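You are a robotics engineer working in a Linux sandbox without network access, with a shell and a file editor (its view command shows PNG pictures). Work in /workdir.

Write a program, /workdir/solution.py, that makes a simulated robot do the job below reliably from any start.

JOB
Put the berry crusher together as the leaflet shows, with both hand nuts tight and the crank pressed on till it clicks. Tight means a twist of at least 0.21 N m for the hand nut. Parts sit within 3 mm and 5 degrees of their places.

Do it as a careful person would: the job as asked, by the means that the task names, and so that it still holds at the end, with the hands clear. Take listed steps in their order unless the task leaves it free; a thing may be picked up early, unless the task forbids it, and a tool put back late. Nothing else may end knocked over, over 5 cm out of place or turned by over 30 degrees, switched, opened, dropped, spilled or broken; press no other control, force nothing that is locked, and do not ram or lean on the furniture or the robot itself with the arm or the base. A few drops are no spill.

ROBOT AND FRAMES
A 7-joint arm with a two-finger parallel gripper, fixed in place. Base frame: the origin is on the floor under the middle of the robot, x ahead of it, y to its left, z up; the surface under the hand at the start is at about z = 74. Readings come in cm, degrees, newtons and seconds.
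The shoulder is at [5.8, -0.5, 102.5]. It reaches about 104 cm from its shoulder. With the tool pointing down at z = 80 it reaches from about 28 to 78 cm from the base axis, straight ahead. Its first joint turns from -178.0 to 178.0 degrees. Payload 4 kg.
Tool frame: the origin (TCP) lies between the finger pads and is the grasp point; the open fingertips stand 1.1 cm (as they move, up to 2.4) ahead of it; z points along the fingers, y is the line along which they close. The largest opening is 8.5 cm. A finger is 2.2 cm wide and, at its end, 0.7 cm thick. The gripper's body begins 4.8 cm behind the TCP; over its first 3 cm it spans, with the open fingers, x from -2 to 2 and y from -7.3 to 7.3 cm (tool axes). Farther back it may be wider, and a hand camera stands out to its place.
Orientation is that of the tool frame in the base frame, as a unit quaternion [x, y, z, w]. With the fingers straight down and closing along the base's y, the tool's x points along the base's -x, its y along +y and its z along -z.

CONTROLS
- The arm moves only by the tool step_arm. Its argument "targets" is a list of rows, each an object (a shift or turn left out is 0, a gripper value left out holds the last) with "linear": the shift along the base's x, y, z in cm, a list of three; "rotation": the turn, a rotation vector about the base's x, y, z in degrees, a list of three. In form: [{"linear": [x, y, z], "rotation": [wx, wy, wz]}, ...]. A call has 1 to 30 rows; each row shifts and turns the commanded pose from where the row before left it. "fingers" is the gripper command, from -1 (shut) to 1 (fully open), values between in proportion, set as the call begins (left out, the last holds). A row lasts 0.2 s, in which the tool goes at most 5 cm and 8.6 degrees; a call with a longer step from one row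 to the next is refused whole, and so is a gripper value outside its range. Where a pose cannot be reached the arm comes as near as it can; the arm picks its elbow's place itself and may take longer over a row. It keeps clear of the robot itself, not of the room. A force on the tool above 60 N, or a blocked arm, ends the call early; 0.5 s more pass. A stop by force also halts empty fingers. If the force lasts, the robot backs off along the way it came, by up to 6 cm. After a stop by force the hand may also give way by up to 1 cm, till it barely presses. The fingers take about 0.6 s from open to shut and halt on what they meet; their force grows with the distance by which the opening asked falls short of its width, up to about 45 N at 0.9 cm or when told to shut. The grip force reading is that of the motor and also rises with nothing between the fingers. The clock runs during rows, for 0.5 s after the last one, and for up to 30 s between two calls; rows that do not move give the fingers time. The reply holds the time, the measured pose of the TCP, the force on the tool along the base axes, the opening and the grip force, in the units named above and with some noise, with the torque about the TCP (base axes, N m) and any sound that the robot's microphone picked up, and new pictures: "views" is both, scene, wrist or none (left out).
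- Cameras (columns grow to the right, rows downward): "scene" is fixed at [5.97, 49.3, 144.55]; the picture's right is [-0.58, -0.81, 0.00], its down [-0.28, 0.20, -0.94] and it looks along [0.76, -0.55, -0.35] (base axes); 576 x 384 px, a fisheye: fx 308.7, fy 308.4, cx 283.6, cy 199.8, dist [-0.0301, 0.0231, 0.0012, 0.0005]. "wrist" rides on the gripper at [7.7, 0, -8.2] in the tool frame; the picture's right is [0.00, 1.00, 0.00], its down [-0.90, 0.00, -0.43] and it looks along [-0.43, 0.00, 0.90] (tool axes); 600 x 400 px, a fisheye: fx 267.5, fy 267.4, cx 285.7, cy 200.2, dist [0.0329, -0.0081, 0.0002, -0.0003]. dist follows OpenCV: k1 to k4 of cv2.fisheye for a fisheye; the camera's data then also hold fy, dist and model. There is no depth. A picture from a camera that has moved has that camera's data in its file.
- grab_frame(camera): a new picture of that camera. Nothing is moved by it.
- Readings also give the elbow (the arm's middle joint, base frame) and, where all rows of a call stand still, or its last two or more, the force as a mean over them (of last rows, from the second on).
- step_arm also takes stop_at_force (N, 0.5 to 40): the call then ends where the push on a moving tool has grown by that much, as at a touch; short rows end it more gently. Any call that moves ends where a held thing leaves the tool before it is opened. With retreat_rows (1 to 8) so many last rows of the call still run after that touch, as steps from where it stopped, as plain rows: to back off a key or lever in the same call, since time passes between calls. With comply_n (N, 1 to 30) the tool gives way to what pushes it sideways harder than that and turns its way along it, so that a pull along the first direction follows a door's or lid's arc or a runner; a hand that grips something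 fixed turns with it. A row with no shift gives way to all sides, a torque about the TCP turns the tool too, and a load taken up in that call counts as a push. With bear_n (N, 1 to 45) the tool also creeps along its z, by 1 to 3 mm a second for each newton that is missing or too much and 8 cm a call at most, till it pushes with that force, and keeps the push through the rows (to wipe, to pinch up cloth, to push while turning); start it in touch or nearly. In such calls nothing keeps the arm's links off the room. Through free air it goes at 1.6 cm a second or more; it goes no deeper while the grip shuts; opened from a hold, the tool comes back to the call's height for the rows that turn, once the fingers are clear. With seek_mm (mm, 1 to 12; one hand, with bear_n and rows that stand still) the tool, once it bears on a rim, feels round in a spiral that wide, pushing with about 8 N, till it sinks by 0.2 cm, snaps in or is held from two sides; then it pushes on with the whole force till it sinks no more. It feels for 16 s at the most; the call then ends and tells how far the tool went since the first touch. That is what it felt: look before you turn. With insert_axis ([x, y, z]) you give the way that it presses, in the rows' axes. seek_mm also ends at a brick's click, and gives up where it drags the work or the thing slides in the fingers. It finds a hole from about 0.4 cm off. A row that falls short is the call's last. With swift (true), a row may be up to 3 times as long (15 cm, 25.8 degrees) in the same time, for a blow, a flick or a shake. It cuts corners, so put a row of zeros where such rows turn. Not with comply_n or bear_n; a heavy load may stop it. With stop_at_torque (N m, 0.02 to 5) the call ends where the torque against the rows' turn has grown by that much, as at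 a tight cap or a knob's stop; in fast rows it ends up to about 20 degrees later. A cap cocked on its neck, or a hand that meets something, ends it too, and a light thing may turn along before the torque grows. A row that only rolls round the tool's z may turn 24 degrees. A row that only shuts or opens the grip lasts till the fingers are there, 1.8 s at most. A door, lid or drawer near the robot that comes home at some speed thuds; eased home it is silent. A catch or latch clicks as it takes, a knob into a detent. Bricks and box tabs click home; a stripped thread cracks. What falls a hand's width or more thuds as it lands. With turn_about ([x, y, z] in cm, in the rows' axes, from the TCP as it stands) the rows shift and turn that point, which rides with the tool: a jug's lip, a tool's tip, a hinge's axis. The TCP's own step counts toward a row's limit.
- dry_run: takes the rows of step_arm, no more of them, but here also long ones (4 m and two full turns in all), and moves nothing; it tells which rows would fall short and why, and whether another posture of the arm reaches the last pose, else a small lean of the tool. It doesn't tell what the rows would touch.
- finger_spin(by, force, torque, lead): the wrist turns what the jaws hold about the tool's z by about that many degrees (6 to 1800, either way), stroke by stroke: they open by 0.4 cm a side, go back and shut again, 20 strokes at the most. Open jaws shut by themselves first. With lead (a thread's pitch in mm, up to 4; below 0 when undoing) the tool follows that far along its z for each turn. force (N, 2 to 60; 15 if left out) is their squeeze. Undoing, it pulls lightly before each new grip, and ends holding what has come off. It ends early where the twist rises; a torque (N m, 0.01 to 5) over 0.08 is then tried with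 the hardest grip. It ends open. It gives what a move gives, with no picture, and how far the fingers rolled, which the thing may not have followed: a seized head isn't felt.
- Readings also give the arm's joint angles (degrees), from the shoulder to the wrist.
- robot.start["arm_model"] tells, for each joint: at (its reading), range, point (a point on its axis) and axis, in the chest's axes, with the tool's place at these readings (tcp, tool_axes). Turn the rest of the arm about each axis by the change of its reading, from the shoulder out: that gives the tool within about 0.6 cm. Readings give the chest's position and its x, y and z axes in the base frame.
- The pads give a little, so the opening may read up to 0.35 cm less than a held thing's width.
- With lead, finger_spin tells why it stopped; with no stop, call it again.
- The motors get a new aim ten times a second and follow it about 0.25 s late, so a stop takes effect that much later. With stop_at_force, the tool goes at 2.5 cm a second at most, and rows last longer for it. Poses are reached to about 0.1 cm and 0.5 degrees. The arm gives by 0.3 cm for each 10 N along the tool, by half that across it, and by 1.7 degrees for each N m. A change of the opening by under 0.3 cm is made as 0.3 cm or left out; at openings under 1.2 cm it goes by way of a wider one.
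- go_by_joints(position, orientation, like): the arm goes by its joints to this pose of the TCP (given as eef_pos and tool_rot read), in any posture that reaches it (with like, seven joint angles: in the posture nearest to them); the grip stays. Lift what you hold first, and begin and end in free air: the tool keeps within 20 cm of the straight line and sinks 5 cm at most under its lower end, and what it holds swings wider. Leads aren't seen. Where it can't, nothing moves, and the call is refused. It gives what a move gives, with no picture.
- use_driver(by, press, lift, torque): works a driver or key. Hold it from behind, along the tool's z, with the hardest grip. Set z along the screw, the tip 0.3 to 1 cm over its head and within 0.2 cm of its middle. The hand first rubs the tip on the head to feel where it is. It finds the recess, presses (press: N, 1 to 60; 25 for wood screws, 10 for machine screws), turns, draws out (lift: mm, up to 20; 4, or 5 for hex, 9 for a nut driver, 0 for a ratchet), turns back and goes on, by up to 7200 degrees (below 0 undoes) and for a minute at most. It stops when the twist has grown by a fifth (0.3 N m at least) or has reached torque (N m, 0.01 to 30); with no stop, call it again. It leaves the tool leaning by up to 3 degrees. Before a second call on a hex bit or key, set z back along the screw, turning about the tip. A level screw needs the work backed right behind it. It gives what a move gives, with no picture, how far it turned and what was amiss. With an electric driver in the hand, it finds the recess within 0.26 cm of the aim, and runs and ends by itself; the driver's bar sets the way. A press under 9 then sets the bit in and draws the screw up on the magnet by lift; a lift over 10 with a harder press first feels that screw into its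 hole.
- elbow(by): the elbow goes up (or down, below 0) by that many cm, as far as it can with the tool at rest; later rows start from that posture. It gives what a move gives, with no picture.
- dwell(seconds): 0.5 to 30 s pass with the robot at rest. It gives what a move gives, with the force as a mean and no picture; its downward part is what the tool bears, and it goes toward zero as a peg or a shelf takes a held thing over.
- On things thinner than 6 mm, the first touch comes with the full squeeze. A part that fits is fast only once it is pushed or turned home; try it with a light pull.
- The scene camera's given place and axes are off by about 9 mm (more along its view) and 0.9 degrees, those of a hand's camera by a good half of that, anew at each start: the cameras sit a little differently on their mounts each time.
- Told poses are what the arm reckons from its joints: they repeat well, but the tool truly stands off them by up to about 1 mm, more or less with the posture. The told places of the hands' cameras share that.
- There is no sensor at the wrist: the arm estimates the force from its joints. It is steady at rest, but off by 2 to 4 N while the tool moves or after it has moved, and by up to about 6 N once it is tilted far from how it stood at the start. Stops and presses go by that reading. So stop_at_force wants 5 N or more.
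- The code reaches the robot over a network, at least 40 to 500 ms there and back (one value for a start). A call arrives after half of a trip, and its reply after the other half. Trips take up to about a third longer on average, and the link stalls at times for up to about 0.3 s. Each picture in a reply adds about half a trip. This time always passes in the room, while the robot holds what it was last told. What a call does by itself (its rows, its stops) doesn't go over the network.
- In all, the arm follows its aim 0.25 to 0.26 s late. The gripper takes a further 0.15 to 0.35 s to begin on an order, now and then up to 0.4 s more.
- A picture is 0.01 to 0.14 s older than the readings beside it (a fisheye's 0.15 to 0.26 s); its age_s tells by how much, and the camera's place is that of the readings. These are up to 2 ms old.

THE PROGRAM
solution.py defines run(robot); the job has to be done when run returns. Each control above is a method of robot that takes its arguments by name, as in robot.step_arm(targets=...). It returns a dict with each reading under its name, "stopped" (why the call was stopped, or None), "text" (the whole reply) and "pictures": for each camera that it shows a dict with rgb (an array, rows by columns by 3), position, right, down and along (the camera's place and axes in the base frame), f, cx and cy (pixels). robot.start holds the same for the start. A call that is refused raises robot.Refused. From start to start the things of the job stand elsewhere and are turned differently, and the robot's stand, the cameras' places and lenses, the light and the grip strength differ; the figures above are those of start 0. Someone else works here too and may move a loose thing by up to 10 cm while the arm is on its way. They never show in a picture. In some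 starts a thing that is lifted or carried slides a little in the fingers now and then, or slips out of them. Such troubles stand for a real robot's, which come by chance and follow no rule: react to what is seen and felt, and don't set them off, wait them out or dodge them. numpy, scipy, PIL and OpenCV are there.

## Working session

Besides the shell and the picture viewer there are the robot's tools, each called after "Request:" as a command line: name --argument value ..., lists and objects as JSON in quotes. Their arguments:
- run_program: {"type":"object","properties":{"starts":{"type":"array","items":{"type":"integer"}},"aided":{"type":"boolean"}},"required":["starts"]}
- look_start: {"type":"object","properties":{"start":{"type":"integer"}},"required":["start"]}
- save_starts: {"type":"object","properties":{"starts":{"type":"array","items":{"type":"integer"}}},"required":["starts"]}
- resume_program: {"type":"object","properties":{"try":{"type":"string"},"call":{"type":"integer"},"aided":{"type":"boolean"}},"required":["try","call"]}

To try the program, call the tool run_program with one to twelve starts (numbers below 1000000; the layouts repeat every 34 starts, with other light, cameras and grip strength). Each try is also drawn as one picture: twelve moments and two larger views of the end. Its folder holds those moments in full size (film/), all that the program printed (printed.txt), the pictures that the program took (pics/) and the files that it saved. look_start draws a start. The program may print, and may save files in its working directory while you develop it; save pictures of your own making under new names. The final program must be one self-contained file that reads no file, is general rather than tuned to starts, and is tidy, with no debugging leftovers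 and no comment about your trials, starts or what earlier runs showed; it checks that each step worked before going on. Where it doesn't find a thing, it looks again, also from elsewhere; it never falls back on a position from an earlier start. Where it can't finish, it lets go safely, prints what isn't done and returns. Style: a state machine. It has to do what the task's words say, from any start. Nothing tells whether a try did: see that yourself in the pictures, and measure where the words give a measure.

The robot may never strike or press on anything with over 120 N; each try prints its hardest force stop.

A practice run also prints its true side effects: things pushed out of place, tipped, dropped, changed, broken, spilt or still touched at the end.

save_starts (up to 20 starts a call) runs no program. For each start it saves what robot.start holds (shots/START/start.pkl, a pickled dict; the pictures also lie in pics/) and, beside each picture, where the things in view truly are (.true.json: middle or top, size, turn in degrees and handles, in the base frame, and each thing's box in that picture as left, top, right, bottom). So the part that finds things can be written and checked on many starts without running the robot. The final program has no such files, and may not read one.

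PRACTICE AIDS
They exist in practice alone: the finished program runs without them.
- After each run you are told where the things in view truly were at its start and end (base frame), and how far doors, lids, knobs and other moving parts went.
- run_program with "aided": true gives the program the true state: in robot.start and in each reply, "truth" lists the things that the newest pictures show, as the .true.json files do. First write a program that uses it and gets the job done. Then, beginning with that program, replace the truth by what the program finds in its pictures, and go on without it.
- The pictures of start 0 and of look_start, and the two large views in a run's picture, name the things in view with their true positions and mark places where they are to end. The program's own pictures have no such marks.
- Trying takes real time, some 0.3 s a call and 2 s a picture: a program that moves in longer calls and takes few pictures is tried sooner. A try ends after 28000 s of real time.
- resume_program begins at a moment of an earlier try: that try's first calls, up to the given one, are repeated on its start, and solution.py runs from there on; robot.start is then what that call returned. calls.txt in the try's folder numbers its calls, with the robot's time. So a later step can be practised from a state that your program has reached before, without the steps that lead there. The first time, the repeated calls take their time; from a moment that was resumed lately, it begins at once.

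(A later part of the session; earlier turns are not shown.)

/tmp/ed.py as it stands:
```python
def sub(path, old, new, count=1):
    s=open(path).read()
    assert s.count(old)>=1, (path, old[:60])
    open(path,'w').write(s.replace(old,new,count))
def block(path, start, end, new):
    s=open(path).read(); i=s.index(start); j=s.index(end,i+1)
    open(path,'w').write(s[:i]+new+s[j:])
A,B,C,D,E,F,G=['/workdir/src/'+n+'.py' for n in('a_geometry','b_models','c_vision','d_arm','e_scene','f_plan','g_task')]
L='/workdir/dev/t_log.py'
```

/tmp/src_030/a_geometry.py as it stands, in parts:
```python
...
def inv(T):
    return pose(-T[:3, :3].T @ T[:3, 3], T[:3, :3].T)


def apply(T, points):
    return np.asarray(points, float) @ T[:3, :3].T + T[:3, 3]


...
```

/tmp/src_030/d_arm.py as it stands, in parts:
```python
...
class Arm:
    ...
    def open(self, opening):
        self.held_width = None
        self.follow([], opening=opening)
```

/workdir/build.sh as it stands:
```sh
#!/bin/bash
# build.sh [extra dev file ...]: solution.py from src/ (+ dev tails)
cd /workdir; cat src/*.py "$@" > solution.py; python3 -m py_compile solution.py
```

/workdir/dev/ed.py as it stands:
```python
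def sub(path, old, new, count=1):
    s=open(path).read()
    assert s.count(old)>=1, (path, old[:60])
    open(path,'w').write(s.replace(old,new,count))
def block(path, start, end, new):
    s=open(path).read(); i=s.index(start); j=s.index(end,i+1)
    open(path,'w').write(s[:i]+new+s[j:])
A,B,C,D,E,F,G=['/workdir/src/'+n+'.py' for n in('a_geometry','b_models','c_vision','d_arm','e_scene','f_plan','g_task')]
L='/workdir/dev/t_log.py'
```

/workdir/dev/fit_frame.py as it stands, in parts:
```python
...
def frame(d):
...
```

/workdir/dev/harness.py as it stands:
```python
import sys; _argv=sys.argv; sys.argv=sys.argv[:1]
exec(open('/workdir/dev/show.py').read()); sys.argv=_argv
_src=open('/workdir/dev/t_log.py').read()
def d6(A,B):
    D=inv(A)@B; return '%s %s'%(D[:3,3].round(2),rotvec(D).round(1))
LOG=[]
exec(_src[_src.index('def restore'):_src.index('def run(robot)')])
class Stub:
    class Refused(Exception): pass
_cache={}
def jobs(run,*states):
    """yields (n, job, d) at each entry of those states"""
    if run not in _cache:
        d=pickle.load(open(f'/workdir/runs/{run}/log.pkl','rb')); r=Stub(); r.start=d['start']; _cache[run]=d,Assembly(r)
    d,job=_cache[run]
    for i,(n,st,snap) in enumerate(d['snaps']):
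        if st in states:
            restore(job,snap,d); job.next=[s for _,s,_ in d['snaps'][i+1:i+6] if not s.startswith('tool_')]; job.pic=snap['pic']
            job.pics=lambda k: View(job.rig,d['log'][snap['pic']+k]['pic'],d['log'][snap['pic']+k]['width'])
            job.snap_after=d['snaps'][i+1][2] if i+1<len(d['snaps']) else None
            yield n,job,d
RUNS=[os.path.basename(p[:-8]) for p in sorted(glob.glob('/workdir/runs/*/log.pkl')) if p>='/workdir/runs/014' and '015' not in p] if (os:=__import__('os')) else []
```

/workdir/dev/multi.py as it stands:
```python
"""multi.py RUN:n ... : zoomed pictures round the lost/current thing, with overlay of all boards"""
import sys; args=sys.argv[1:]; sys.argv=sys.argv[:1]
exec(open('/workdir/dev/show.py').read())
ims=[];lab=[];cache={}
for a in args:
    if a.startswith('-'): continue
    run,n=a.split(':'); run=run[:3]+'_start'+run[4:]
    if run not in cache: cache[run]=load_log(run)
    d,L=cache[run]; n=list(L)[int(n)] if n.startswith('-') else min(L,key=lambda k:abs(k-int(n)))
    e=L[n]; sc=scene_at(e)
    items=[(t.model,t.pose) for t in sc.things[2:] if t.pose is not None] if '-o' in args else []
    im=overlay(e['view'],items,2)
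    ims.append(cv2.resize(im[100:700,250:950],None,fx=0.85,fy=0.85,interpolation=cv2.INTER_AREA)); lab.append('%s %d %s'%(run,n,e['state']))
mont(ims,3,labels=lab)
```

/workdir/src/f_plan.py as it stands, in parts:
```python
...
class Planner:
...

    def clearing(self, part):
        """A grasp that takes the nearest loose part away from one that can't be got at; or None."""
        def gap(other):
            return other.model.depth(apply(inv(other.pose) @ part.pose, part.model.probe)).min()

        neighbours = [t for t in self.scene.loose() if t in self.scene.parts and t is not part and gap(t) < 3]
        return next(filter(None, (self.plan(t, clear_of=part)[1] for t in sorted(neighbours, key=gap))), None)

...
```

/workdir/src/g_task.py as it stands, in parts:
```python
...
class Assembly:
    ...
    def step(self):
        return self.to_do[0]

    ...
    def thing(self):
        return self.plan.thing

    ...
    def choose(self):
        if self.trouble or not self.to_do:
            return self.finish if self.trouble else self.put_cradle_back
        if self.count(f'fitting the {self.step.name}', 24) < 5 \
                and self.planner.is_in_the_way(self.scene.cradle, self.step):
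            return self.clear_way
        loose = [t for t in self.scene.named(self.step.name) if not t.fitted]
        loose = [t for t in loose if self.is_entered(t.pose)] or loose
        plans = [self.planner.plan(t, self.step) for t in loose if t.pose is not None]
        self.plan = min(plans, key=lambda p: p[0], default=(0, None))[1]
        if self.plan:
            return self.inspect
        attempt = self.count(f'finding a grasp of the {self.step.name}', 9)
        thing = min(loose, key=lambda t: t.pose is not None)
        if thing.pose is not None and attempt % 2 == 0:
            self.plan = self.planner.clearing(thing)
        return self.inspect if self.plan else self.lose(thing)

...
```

```bash
cd /workdir && python3 - <<'P'
exec(open('/workdir/dev/ed.py').read())
sub(G,"""        plans = [self.planner.plan(t, self.step) for t in loose if t.pose is not None]
        self.plan = min(plans, key=lambda p: p[0], default=(0, None))[1]
""","""        self.plan = self.planner.best_plan([t for t in loose if t.pose is not None], self.step)
""")
sub(F,"""    def clearing(self, part):
""","""    def best_plan(self, things, step):
        \"\"\"The best grasp of one of several like parts, those on their place's side of the frame first; or None.\"\"\"
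        def rated(thing):
            cost, plan = self.plan(thing, step)
            return cost + 25 * (apply(inv(self.scene.frame.pose), thing.middle)[1] * step.place[1, 3] < 0), plan

        return min(map(rated, things), key=lambda option: option[0], default=(0, None))[1]

    def clearing(self, part):
""")
P
./build.sh dev/t_log.py; cat /tmp/reg.py; timeout 500 python3 /tmp/reg.py 035_start156 2>&1 | tail -20
```

```text
exec(open('/workdir/dev/harness.py').read())
import gc
for run in sys.argv[1:]:
    out=[];tm=0
    for n,job,d in jobs(run,'choose'):
        if not job.to_do or job.snap_after is None or job.snap_after['plan'] is None or job.next[0]!='inspect': continue
        old=job.snap_after['plan']; th=job.scene.things[old[0]]
        if th.name!=job.step.name: continue
        t0=time.process_time(); c,p=job.planner.plan(th,job.step); tm=max(tm,time.process_time()-t0)
        if p is None or apart(p.pick,old[2]).max()>0.05: out.append('#%d %s %s'%(n,th.name,None if p is None else apart(p.pick,old[2]).round(1)))
        if th.name=='crank' and job.planner.is_in_the_way(job.scene.cradle,job.step) and not any('WAY' in o for o in out):
            t0=time.process_time(); job.clear_way(); out.append('WAY %s lean %.0f (%.1fs)'%(between(job.plan.thing.pose,job.plan.goal)[:2].round(2),lean_of(job.plan.pick),time.process_time()-t0))
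    sw=[]
    for n,job,d in jobs(run,'verify'):
        if job.step.name=='crank':
            job.arm.look=lambda: job.arm.view; job.check_crank(); sw.append(d6(job.scene.frame.pose@job.step.place,job.thing.pose))
    print(run,'%.1fs'%tm,out,sw,flush=True); _cache.clear(); gc.collect()
035_start156 2.1s [] []
```

Request:
run_program --starts '[170,172,173,179,187,188,171,174]' --aided false

```text
start 170: the program ran to its end; ended at 1066 s after 240 calls; force stops 0; side effects: none; picture: runs/036_start170/film.png
truly, at the start (base frame, cm): brass bearing middle [72.1, -2.8, 75.7], turned 60.0 degrees; brass bearing middle [63.4, 10.5, 75.7], turned 72.0 degrees; brass bearing middle [67.9, -24.9, 75.7], turned 83.0 degrees; brass bearing middle [41.9, -11.2, 75.7], turned -123.0 degrees; splash board middle [47.3, 40.4, 77.6], turned -36.0 degrees; splash board middle [44.8, 36.8, 77.6], turned -36.0 degrees; long drive roller middle [56.3, -26.4, 77.2], turned -14.0 degrees; black idle roller middle [49.2, -23.7, 77.2], turned -14.0 degrees; keeper bar middle [70.0, -15.5, 74.9], turned 179.0 degrees; keeper bar middle [56.5, 22.0, 74.9], turned -174.0 degrees; red hopper middle [45.6, 20.6, 77.6], turned 4.0 degrees; hand nut middle [44.3, -56.3, 75.3], turned 10.0 degrees; hand nut middle [64.9, 30.9, 75.3], turned -14.0 degrees; red crank middle [43.2, -42.1, 79.6], turned -72.0 degrees; roller cradle middle [53.0, -24.6, 75.8], turned -104.0 degrees; crank rest middle [42.7, -40.6, 77.9], turned -72.0 degrees
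truly, at the end (base frame, cm): brass bearing middle [56.7, 2.3, 83.5], turned 90.0 degrees; brass bearing middle [61.4, 2.3, 83.5], turned 90.0 degrees; brass bearing middle [61.4, -8.3, 83.5], turned 90.0 degrees; brass bearing middle [56.7, -8.3, 83.5], turned -90.0 degrees; splash board middle [64.5, -3.1, 82.4], turned -90.0 degrees; long drive roller middle [56.7, -3.9, 83.5], turned 0.0 degrees; black idle roller middle [61.3, -3.0, 83.5], turned 0.0 degrees; keeper bar middle [59.1, 2.3, 85.2], turned -90.0 degrees; keeper bar middle [59.1, -8.4, 85.2], turned -90.0 degrees; red hopper middle [59.1, -2.9, 88.8], turned -90.0 degrees; hand nut middle [59.1, -8.2, 87.5], turned 32.0 degrees; hand nut middle [59.0, 2.2, 87.5], turned -75.0 degrees; red crank middle [56.7, -14.7, 80.8], turned 20.0 degrees; roller cradle middle [51.9, -26.9, 75.8], turned -104.0 degrees; crank rest middle [42.7, -40.5, 77.9], turned -72.0 degrees; leaflet middle [90.4, 6.3, 87.3], turned -98.0 degrees
The berry crusher is put together.
left 0 cpu 61 slid#91(idle roller 0.07 0) dropped#112(keeper) look_for#113(keeper) slid#128(keeper 0.08 0) slid#140(keeper 0.11 0) slid#210(hopper 0.36 0) clear_way#214(crank) shift#220(crank)

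start 172: the program ran to its end; ended at 1022 s after 239 calls; force stops 0; side effects: none; picture: runs/036_start172/film.png
truly, at the start (base frame, cm): brass bearing middle [58.7, 20.7, 75.7], turned 97.0 degrees; brass bearing middle [60.7, 11.6, 75.7], turned -104.0 degrees; brass bearing middle [72.4, -14.4, 75.7], turned 155.0 degrees; brass bearing middle [47.0, -15.4, 75.7], turned 10.0 degrees; splash board middle [55.1, 34.8, 77.6], turned 7.0 degrees; splash board middle [55.6, 30.5, 77.6], turned 7.0 degrees; long drive roller middle [59.5, -31.5, 77.2], turned 4.0 degrees; black idle roller middle [51.9, -31.0, 77.2], turned 4.0 degrees; keeper bar middle [43.8, -29.0, 74.9], turned -150.0 degrees; keeper bar middle [70.5, 23.2, 74.9], turned 139.0 degrees; red hopper middle [47.8, 15.0, 77.6], turned 2.0 degrees; hand nut middle [71.6, -33.0, 75.3], turned 113.0 degrees; hand nut middle [76.2, 0.7, 75.3], turned 108.0 degrees; red crank middle [50.3, -46.2, 79.6], turned -86.0 degrees; roller cradle middle [55.7, -30.8, 75.8], turned -86.0 degrees; crank rest middle [50.2, -44.6, 77.9], turned -86.0 degrees
truly, at the end (base frame, cm): brass bearing middle [61.4, -13.3, 83.5], turned -90.0 degrees; brass bearing middle [56.7, -13.3, 83.5], turned 90.0 degrees; splash board middle [53.5, -8.0, 82.4], turned -90.0 degrees; splash board middle [64.5, -8.1, 82.4], turned -90.0 degrees; long drive roller middle [56.7, -8.9, 83.5], turned 0.0 degrees; black idle roller middle [61.3, -8.1, 83.5], turned 0.0 degrees; keeper bar middle [59.1, -13.4, 85.2], turned -90.0 degrees; red hopper middle [59.1, -8.0, 88.8], turned -90.0 degrees; hand nut middle [59.0, -13.2, 87.5], turned 86.0 degrees; red crank middle [56.7, -19.7, 80.8], turned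 5.0 degrees; roller cradle middle [55.6, -33.1, 75.8], turned -86.0 degrees; crank rest middle [50.2, -44.6, 77.9], turned -86.0 degrees; leaflet middle [94.3, -9.1, 87.3], turned -94.0 degrees
The berry crusher is put together.
left 0 cpu 51 slid#46(bearing 0.20 0) slid#70(bearing 0.31 0) slid#128(drive roller 0.10 0) slid#209(hopper 0.10 0) clear_way#213(crank) shift#219(crank)

start 173: the program ran to its end; ended at 989 s after 236 calls; force stops 0; side effects: none; picture: runs/036_start173/film.png
truly, at the start (base frame, cm): brass bearing middle [70.7, -17.8, 75.7], turned 77.0 degrees; brass bearing middle [75.1, 20.4, 75.7], turned -132.0 degrees; brass bearing middle [48.1, -10.3, 75.7], turned -83.0 degrees; brass bearing middle [50.4, -3.1, 75.7], turned -118.0 degrees; splash board middle [52.6, 39.2, 77.6], turned 5.0 degrees; splash board middle [53.0, 34.8, 77.6], turned 5.0 degrees; long drive roller middle [63.6, -23.6, 77.2], turned -8.0 degrees; black idle roller middle [56.2, -21.6, 77.2], turned -8.0 degrees; keeper bar middle [48.9, -29.6, 74.9], turned 165.0 degrees; keeper bar middle [66.2, 28.1, 74.9], turned 2.0 degrees; red hopper middle [52.7, 15.9, 77.6], turned 8.0 degrees; hand nut middle [46.0, -22.0, 75.3], turned -4.0 degrees; hand nut middle [75.0, 15.2, 75.3], turned -138.0 degrees; red crank middle [60.3, -45.3, 79.6], turned -56.0 degrees; crank rest middle [59.4, -44.0, 77.9], turned -56.0 degrees; roller cradle middle [60.1, -22.1, 75.8], turned -98.0 degrees
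truly, at the end (base frame, cm): brass bearing middle [66.4, -8.3, 83.5], turned 90.0 degrees; brass bearing middle [66.4, 2.3, 83.5], turned -90.0 degrees; brass bearing middle [61.7, -8.3, 83.5], turned -90.0 degrees; brass bearing middle [61.7, 2.3, 83.5], turned 90.0 degrees; splash board middle [58.5, -3.1, 82.4], turned -90.0 degrees; long drive roller middle [61.6, -3.9, 83.5], turned 0.0 degrees; black idle roller middle [66.4, -3.0, 83.5], turned 0.0 degrees; keeper bar middle [64.1, -8.3, 85.2], turned -90.0 degrees; keeper bar middle [64.1, 2.3, 85.2], turned -90.0 degrees; red hopper middle [64.1, -3.0, 88.8], turned -90.0 degrees; hand nut middle [64.1, -8.3, 87.5], turned -6.0 degrees; hand nut middle [63.9, 2.3, 87.5], turned 175.0 degrees; red crank middle [61.6, -14.7, 80.8], turned 1.0 degrees; roller cradle middle [59.3, -24.5, 75.8], turned -98.0 degrees; crank rest middle [59.4, -44.0, 77.9], turned -56.0 degrees; leaflet middle [89.7, -12.2, 87.3], turned -85.0 degrees
The berry crusher is put together.
left 0 cpu 65 withdraw#54(bearing) look_for#56(bearing) slid#69(bearing 0.30 0) slid#92(board 0.42 0) slid#104(idle roller 0.18 0) dropped#166(nut) look_for#167(nut) slid#197(hopper 0.13 0) clear_way#201(crank) shift#207(crank) shift#231()

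start 179: the program ran to its end; ended at 1086 s after 244 calls; force stops 0; side effects: none; picture: runs/036_start179/film.png
truly, at the start (base frame, cm): brass bearing middle [45.5, 2.8, 75.7], turned -123.0 degrees; brass bearing middle [69.3, -9.4, 75.7], turned -86.0 degrees; brass bearing middle [43.8, -7.2, 75.7], turned 76.0 degrees; brass bearing middle [64.5, -29.9, 75.7], turned -69.0 degrees; splash board middle [47.0, 48.4, 77.6], turned 5.0 degrees; splash board middle [47.4, 44.0, 77.6], turned 5.0 degrees; long drive roller middle [56.9, -21.8, 77.2], turned 3.0 degrees; black idle roller middle [49.3, -21.2, 77.2], turned 3.0 degrees; keeper bar middle [65.9, -18.1, 74.9], turned 3.0 degrees; keeper bar middle [64.5, 32.7, 74.9], turned -123.0 degrees; red hopper middle [45.6, 23.7, 77.6], turned -1.0 degrees; hand nut middle [57.9, -41.0, 75.3], turned -166.0 degrees; hand nut middle [75.9, 28.6, 75.3], turned -120.0 degrees; red crank middle [44.4, -40.4, 79.6], turned -83.0 degrees; roller cradle middle [53.2, -21.0, 75.8], turned -87.0 degrees
truly, at the end (base frame, cm): brass bearing middle [56.7, -3.3, 83.5], turned -90.0 degrees; brass bearing middle [61.4, -3.3, 83.5], turned 90.0 degrees; splash board middle [53.5, 2.1, 82.4], turned 90.0 degrees; splash board middle [64.5, 2.0, 82.4], turned 90.0 degrees; long drive roller middle [56.7, 1.1, 83.5], turned 0.0 degrees; black idle roller middle [61.4, 2.0, 83.5], turned -180.0 degrees; keeper bar middle [59.1, -3.3, 85.2], turned 90.0 degrees; red hopper middle [59.1, 2.1, 88.8], turned -90.0 degrees; hand nut middle [58.9, -3.4, 87.5], turned -151.0 degrees; red crank middle [56.7, -9.7, 80.8], turned 3.0 degrees; roller cradle middle [53.2, -23.1, 75.8], turned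 -87.0 degrees; leaflet middle [88.9, 1.1, 87.3], turned -109.0 degrees; crank rest middle [44.2, -38.8, 77.9], turned -83.0 degrees
The berry crusher is put together.
left 0 cpu 73 dropped#46(bearing) look_for#47(bearing) slid#111(idle roller 0.13 0) slid#122(drive roller 0.14 0) slid#133(keeper 0.19 0) withdraw#142(keeper) look_for#144(keeper) slid#168(nut 0.26 1) slid#215(hopper 0.04 0) clear_way#219(crank) shift#224(crank) slid#235(crank 0.26 0)

start 187: the program ran to its end; ended at 1130 s after 267 calls; force stops 0; side effects: none; picture: runs/036_start187/film.png
truly, at the start (base frame, cm): brass bearing middle [61.6, 5.7, 75.7], turned -10.0 degrees; brass bearing middle [53.7, 6.0, 75.7], turned -27.0 degrees; brass bearing middle [53.5, -41.6, 75.7], turned -116.0 degrees; brass bearing middle [70.8, -20.3, 75.7], turned 25.0 degrees; splash board middle [52.9, 37.7, 77.6], turned 24.0 degrees; splash board middle [54.7, 33.6, 77.6], turned 24.0 degrees; long drive roller middle [61.2, -31.3, 77.2], turned -11.0 degrees; black idle roller middle [53.9, -28.9, 77.2], turned -11.0 degrees; keeper bar middle [48.0, -13.5, 74.9], turned -127.0 degrees; keeper bar middle [69.6, 25.4, 74.9], turned 41.0 degrees; red hopper middle [52.2, 18.5, 77.6], turned 4.0 degrees; hand nut middle [73.1, -36.7, 75.3], turned 99.0 degrees; hand nut middle [69.1, 8.3, 75.3], turned -23.0 degrees; red crank middle [53.1, -55.1, 79.6], turned -108.0 degrees; roller cradle middle [57.7, -29.6, 75.8], turned -101.0 degrees
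truly, at the end (base frame, cm): brass bearing middle [66.4, -13.3, 83.5], turned -90.0 degrees; brass bearing middle [61.6, -13.3, 83.5], turned 90.0 degrees; splash board middle [69.5, -8.1, 82.4], turned -90.0 degrees; long drive roller middle [61.6, -8.9, 83.5], turned 0.0 degrees; black idle roller middle [66.4, -8.0, 83.5], turned 0.0 degrees; keeper bar middle [64.0, -13.4, 85.2], turned 90.0 degrees; red hopper middle [64.1, -8.1, 88.8], turned -90.0 degrees; hand nut middle [64.0, -13.2, 87.5], turned 86.0 degrees; red crank middle [61.6, -19.7, 80.8], turned 3.0 degrees; roller cradle middle [56.9, -32.1, 75.8], turned -101.0 degrees; leaflet middle [88.1, 1.6, 87.3], turned -89.0 degrees
The berry crusher is put together.
left 0 cpu 80 slid#102(drive roller 0.13 0) dropped#112(keeper) look_for#113(keeper) withdraw#125(keeper) look_for#127(keeper) slid#141(keeper 0.05 0) slid#166(keeper 0.12 0) clear_way#241(crank) shift#247(crank)

start 188: the program ran to its end; ended at 1370 s after 330 calls; force stops 0; side effects: none; picture: runs/036_start188/film.png
truly, at the start (base frame, cm): brass bearing middle [43.8, 5.5, 75.7], turned -77.0 degrees; brass bearing middle [62.0, 36.9, 75.7], turned -14.0 degrees; brass bearing middle [42.4, -13.1, 75.7], turned 17.0 degrees; brass bearing middle [38.5, -5.9, 75.7], turned -124.0 degrees; splash board middle [44.0, 36.1, 77.6], turned -6.0 degrees; splash board middle [43.5, 31.7, 77.6], turned -6.0 degrees; long drive roller middle [49.1, -32.0, 77.2], turned 2.0 degrees; black idle roller middle [41.5, -31.3, 77.2], turned 2.0 degrees; keeper bar middle [57.9, -25.1, 74.9], turned -50.0 degrees; keeper bar middle [66.0, 15.1, 74.9], turned -39.0 degrees; red hopper middle [42.6, 18.2, 77.6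], turned -9.0 degrees; hand nut middle [40.0, -18.4, 75.3], turned -178.0 degrees; hand nut middle [43.6, 42.2, 75.3], turned -33.0 degrees; red crank middle [45.6, -53.7, 79.6], turned -118.0 degrees
truly, at the end (base frame, cm): brass bearing middle [51.7, -2.7, 83.5], turned 90.0 degrees; brass bearing middle [56.4, -2.7, 83.5], turned -90.0 degrees; brass bearing middle [51.7, -13.3, 83.5], turned 90.0 degrees; brass bearing middle [56.4, -13.3, 83.5], turned 90.0 degrees; splash board middle [59.5, -8.1, 82.4], turned -90.0 degrees; long drive roller middle [51.7, -8.9, 83.5], turned 0.0 degrees; black idle roller middle [56.4, -8.0, 83.5], turned 0.0 degrees; keeper bar middle [54.1, -13.3, 85.2], turned -90.0 degrees; keeper bar middle [54.1, -2.7, 85.2], turned -90.0 degrees; red hopper middle [54.1, -8.0, 88.8], turned -90.0 degrees; hand nut middle [53.9, -13.3, 87.5], turned 158.0 degrees; hand nut middle [54.0, -2.8, 87.5], turned -112.0 degrees; red crank middle [51.7, -19.7, 80.8], turned 178.0 degrees; roller cradle middle [44.6, -32.7, 75.8], turned -88.0 degrees; leaflet middle [84.4, 2.6, 87.3], turned -84.0 degrees
The berry crusher is put together.
left 0 cpu 124 dropped#58(bearing) look_for#59(bearing) slid#105(board 0.05 0) dropped#162(keeper) look_for#163(keeper) look_for#168(keeper) look_for#170(keeper) look_for#175(keeper) dropped#225(keeper) look_for#226(keeper) dropped#270(nut) look_for#271(nut) slid#301(hopper 0.06 0) clear_way#305(crank) shift#310(crank)

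start 171: the program ran to its end; ended at 1093 s after 259 calls; force stops 0; side effects: none; picture: runs/036_start171/film.png
truly, at the start (base frame, cm): brass bearing middle [74.6, -19.7, 75.7], turned -137.0 degrees; brass bearing middle [52.4, 6.3, 75.7], turned -36.0 degrees; brass bearing middle [56.5, -4.0, 75.7], turned 98.0 degrees; brass bearing middle [51.5, -11.6, 75.7], turned 10.0 degrees; splash board middle [59.7, 40.9, 77.6], turned 15.0 degrees; splash board middle [60.8, 36.6, 77.6], turned 15.0 degrees; long drive roller middle [64.7, -28.6, 77.2], turned -17.0 degrees; black idle roller middle [57.8, -25.3, 77.2], turned -17.0 degrees; keeper bar middle [79.2, -26.2, 74.9], turned -177.0 degrees; keeper bar middle [76.9, 24.7, 74.9], turned -17.0 degrees; red hopper middle [59.5, 20.0, 77.6], turned 9.0 degrees; hand nut middle [74.9, -37.5, 75.3], turned 83.0 degrees; hand nut middle [73.0, 10.9, 75.3], turned 155.0 degrees; red crank middle [52.4, -48.7, 79.6], turned -97.0 degrees; roller cradle middle [61.5, -26.5, 75.8], turned -107.0 degrees; crank rest middle [52.6, -47.1, 77.9], turned -97.0 degrees
truly, at the end (base frame, cm): brass bearing middle [66.7, -8.3, 83.5], turned -90.0 degrees; brass bearing middle [71.4, 2.3, 83.5], turned -90.0 degrees; brass bearing middle [71.4, -8.3, 83.5], turned 90.0 degrees; brass bearing middle [66.7, 2.3, 83.5], turned 90.0 degrees; splash board middle [74.5, -3.1, 82.4], turned -90.0 degrees; long drive roller middle [66.7, -3.9, 83.5], turned 0.0 degrees; black idle roller middle [71.4, -3.0, 83.5], turned 0.0 degrees; keeper bar middle [69.1, 2.3, 85.2], turned -90.0 degrees; keeper bar middle [69.1, -8.4, 85.2], turned 90.0 degrees; red hopper middle [69.1, -3.0, 88.8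], turned -90.0 degrees; hand nut middle [69.0, -8.2, 87.5], turned 105.0 degrees; hand nut middle [69.1, 2.3, 87.5], turned 33.0 degrees; red crank middle [66.6, -14.7, 80.8], turned 5.0 degrees; roller cradle middle [61.4, -26.5, 75.8], turned -107.0 degrees; leaflet middle [93.7, -13.4, 87.3], turned -94.0 degrees
The berry crusher is put together.
left 0 cpu 62 slid#32(bearing 0.36 0) dropped#113(keeper) look_for#114(keeper) slid#155(keeper 0.19 2) slid#167(keeper 0.16 1)

start 174: the program ran to its end; ended at 1770 s after 394 calls; force stops 0; side effects: none; picture: runs/036_start174/film.png
truly, at the start (base frame, cm): brass bearing middle [47.1, -15.9, 75.7], turned 67.0 degrees; brass bearing middle [48.9, -10.6, 75.7], turned 45.0 degrees; brass bearing middle [73.6, -20.7, 75.7], turned 68.0 degrees; brass bearing middle [47.9, -3.4, 75.7], turned 26.0 degrees; splash board middle [63.7, 38.3, 77.6], turned -14.0 degrees; splash board middle [62.6, 34.1, 77.6], turned -14.0 degrees; long drive roller middle [70.6, -36.4, 77.2], turned -19.0 degrees; black idle roller middle [63.7, -33.0, 77.2], turned -19.0 degrees; keeper bar middle [50.6, -35.2, 74.9], turned -46.0 degrees; keeper bar middle [75.8, 5.1, 74.9], turned 8.0 degrees; red hopper middle [51.3, 13.7, 77.6], turned -10.0 degrees; hand nut middle [52.5, -28.5, 75.3], turned 177.0 degrees; hand nut middle [68.1, 7.1, 75.3], turned 87.0 degrees; red crank middle [57.0, -50.0, 79.6], turned -129.0 degrees
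truly, at the end (base frame, cm): brass bearing middle [61.7, -2.7, 83.5], turned 90.0 degrees; brass bearing middle [66.4, -2.7, 83.5], turned 90.0 degrees; splash board middle [58.5, -8.1, 82.4], turned -90.0 degrees; long drive roller middle [61.6, -8.9, 83.5], turned 0.0 degrees; black idle roller middle [66.4, -8.1, 83.5], turned 1.0 degrees; keeper bar middle [64.1, -2.7, 85.2], turned 90.0 degrees; red hopper middle [64.1, -8.0, 88.8], turned -90.0 degrees; hand nut middle [64.0, -2.6, 87.5], turned 68.0 degrees; red crank middle [57.4, -49.8, 78.4], turned 144.0 degrees; leaflet middle [92.1, -13.4, 87.3], turned -97.0 degrees; board stand middle [63.2, 36.2, 75.2], turned -104.0 degrees
Stopped: finding the crank did not work in 20 tries. Not fitted: crank
left 1 cpu 286 dropped#22(bearing) look_for#23(bearing) dropped#46(bearing) look_for#47(bearing) dropped#99(bearing) look_for#100(bearing) look_for#111(bearing) doubt#169(board 0.55 0.66) slid#199(keeper 0.09 0) withdraw#266(crank) look_for#268(crank) withdraw#282(crank) look_for#284(crank) dropped#299(crank) look_for#300(crank) look_for#307(crank) look_for#321(crank) look_for#323(crank) look_for#327(crank) look_for#329(crank) look_for#339(crank) look_for#343(crank) look_for#345(crank) look_for#347(crank) look_for#355(crank) look_for#357(crank) look_for#360(crank) look_for#365(crank) look_for#374(crank) look_for#376(crank) look_for#380(crank) look_for#382(crank) look_for#392(crank)
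```

```bash
cd /workdir; dev/lg 036_start174 258 325 | cut -c1-220; python3 dev/multi.py 036_174:263 036_174:264 036_174:266 036_174:272 036_174:282 036_174:296 036_174:298 036_174:302 036_174:305 -o
```

```text
 #259 {saf: 16} 14 z 91.33 F [-2.7, 1.4, 6.5] Tz 0.23 w 7.6 g 33.1 |
 left 0.06 off [ 0.03 0.01 -0.06] [-0.1 -0. -0. ]
 seated 0.85 [ 0.03 -0.01 0.01] [-0.1 0.1 0. ] proud 0.63 at 0.6
> tick_off #261 t=1144 hopper
> choose #261 t=1144 crank
 at [ 57.05 -50.02 79.48] final True lean 21/21 cpu 3.9
 q 0.92 [ 57.08 -49.86 79.48] -38.6
 #266 {fingers: -1.0} 1 z 84.17 F [-0.33, -0.2, 3.69] Tz 0.0 w 2.6 g 33.2 |
> withdraw #266 t=1163 crank
> look_for #268 t=1166 crank
 found (array([ 57.13, -50. , 79.48]), array([0., 0., 1.]), -37) last [ 57.08 -49.86 79.48] cpu 1.9
> examine #271 t=1176 crank
 found (array([ 57.15, -49.95, 79.63]), array([0.07, 0.01, 1. ]), -42) last [ 57.08 -49.86 79.48] cpu 20.6
> choose #276 t=1203 crank
 at [ 57.15 -49.95 79.63] final True lean 8/6 cpu 0.9
 q 0.95 [ 57.12 -49.93 79.63] -41.4
 #282 {fingers: -1.0} 1 z 84.34 F [-0.46, -1.57, 2.34] Tz 0.03 w 2.6 g 32.9 |
> withdraw #282 t=1240 crank
> look_for #284 t=1244 crank
 found (array([ 57.22, -49.91, 79.48]), array([0., 0., 1.]), -33) last [ 57.12 -49.93 79.63] cpu 1.9
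> examine #286 t=1254 crank
 found (array([ 57.18, -49.91, 79.64]), array([0.08, 0.01, 1. ]), -39) last [ 57.12 -49.93 79.63] cpu 16.5
> choose #292 t=1285 crank
 at [ 57.18 -49.91 79.64] final True lean 8/6 cpu 0.8
 q 0.94 [ 57.17 -49.92 79.64] -38.7
 #297 {fingers: -1.0} 1 z 84.35 F [-0.64, -0.78, 1.16] Tz -0.01 w 2.6 g 33.3 |
 gripped [0.02 0.01 0.04] [-0. 0. 0.] w 2.6 [0.96 0.98 0.87]
 #299 {views: wrist} 21 z 96.06 F [1.1, -0.5, 1.2] Tz 0.06 w 0.0 g 26.5 | stopped in row 3: the held thing left the too
> dropped #299 t=1320 crank
> look_for #300 t=1321 crank
 found (array([ 59.22, -48.83, 75.04]), array([-1. , 0. , 0.05]), 142) last [ 57.21 -50.04 91.37] cpu 3.9
> examine #302 t=1330 crank
 found None last [ 57.21 -50.04 91.37] cpu 16.7
> look_for #307 t=1357 crank
 found (array([ 58.99, -48.53, 75.04]), array([-1. , 0. , 0.05]), 143) last [ 57.21 -50.04 91.37] cpu 8.9
> examine #316 t=1400 crank
 found None last [ 57.21 -50.04 91.37] cpu 17.8
> look_for #321 t=1433 crank
 found None last [ 57.21 -50.04 91.37] cpu 3.9
> look_for #323 t=1462 crank
 found None last [ 57.21 -50.04 91.37] cpu 3.7
```

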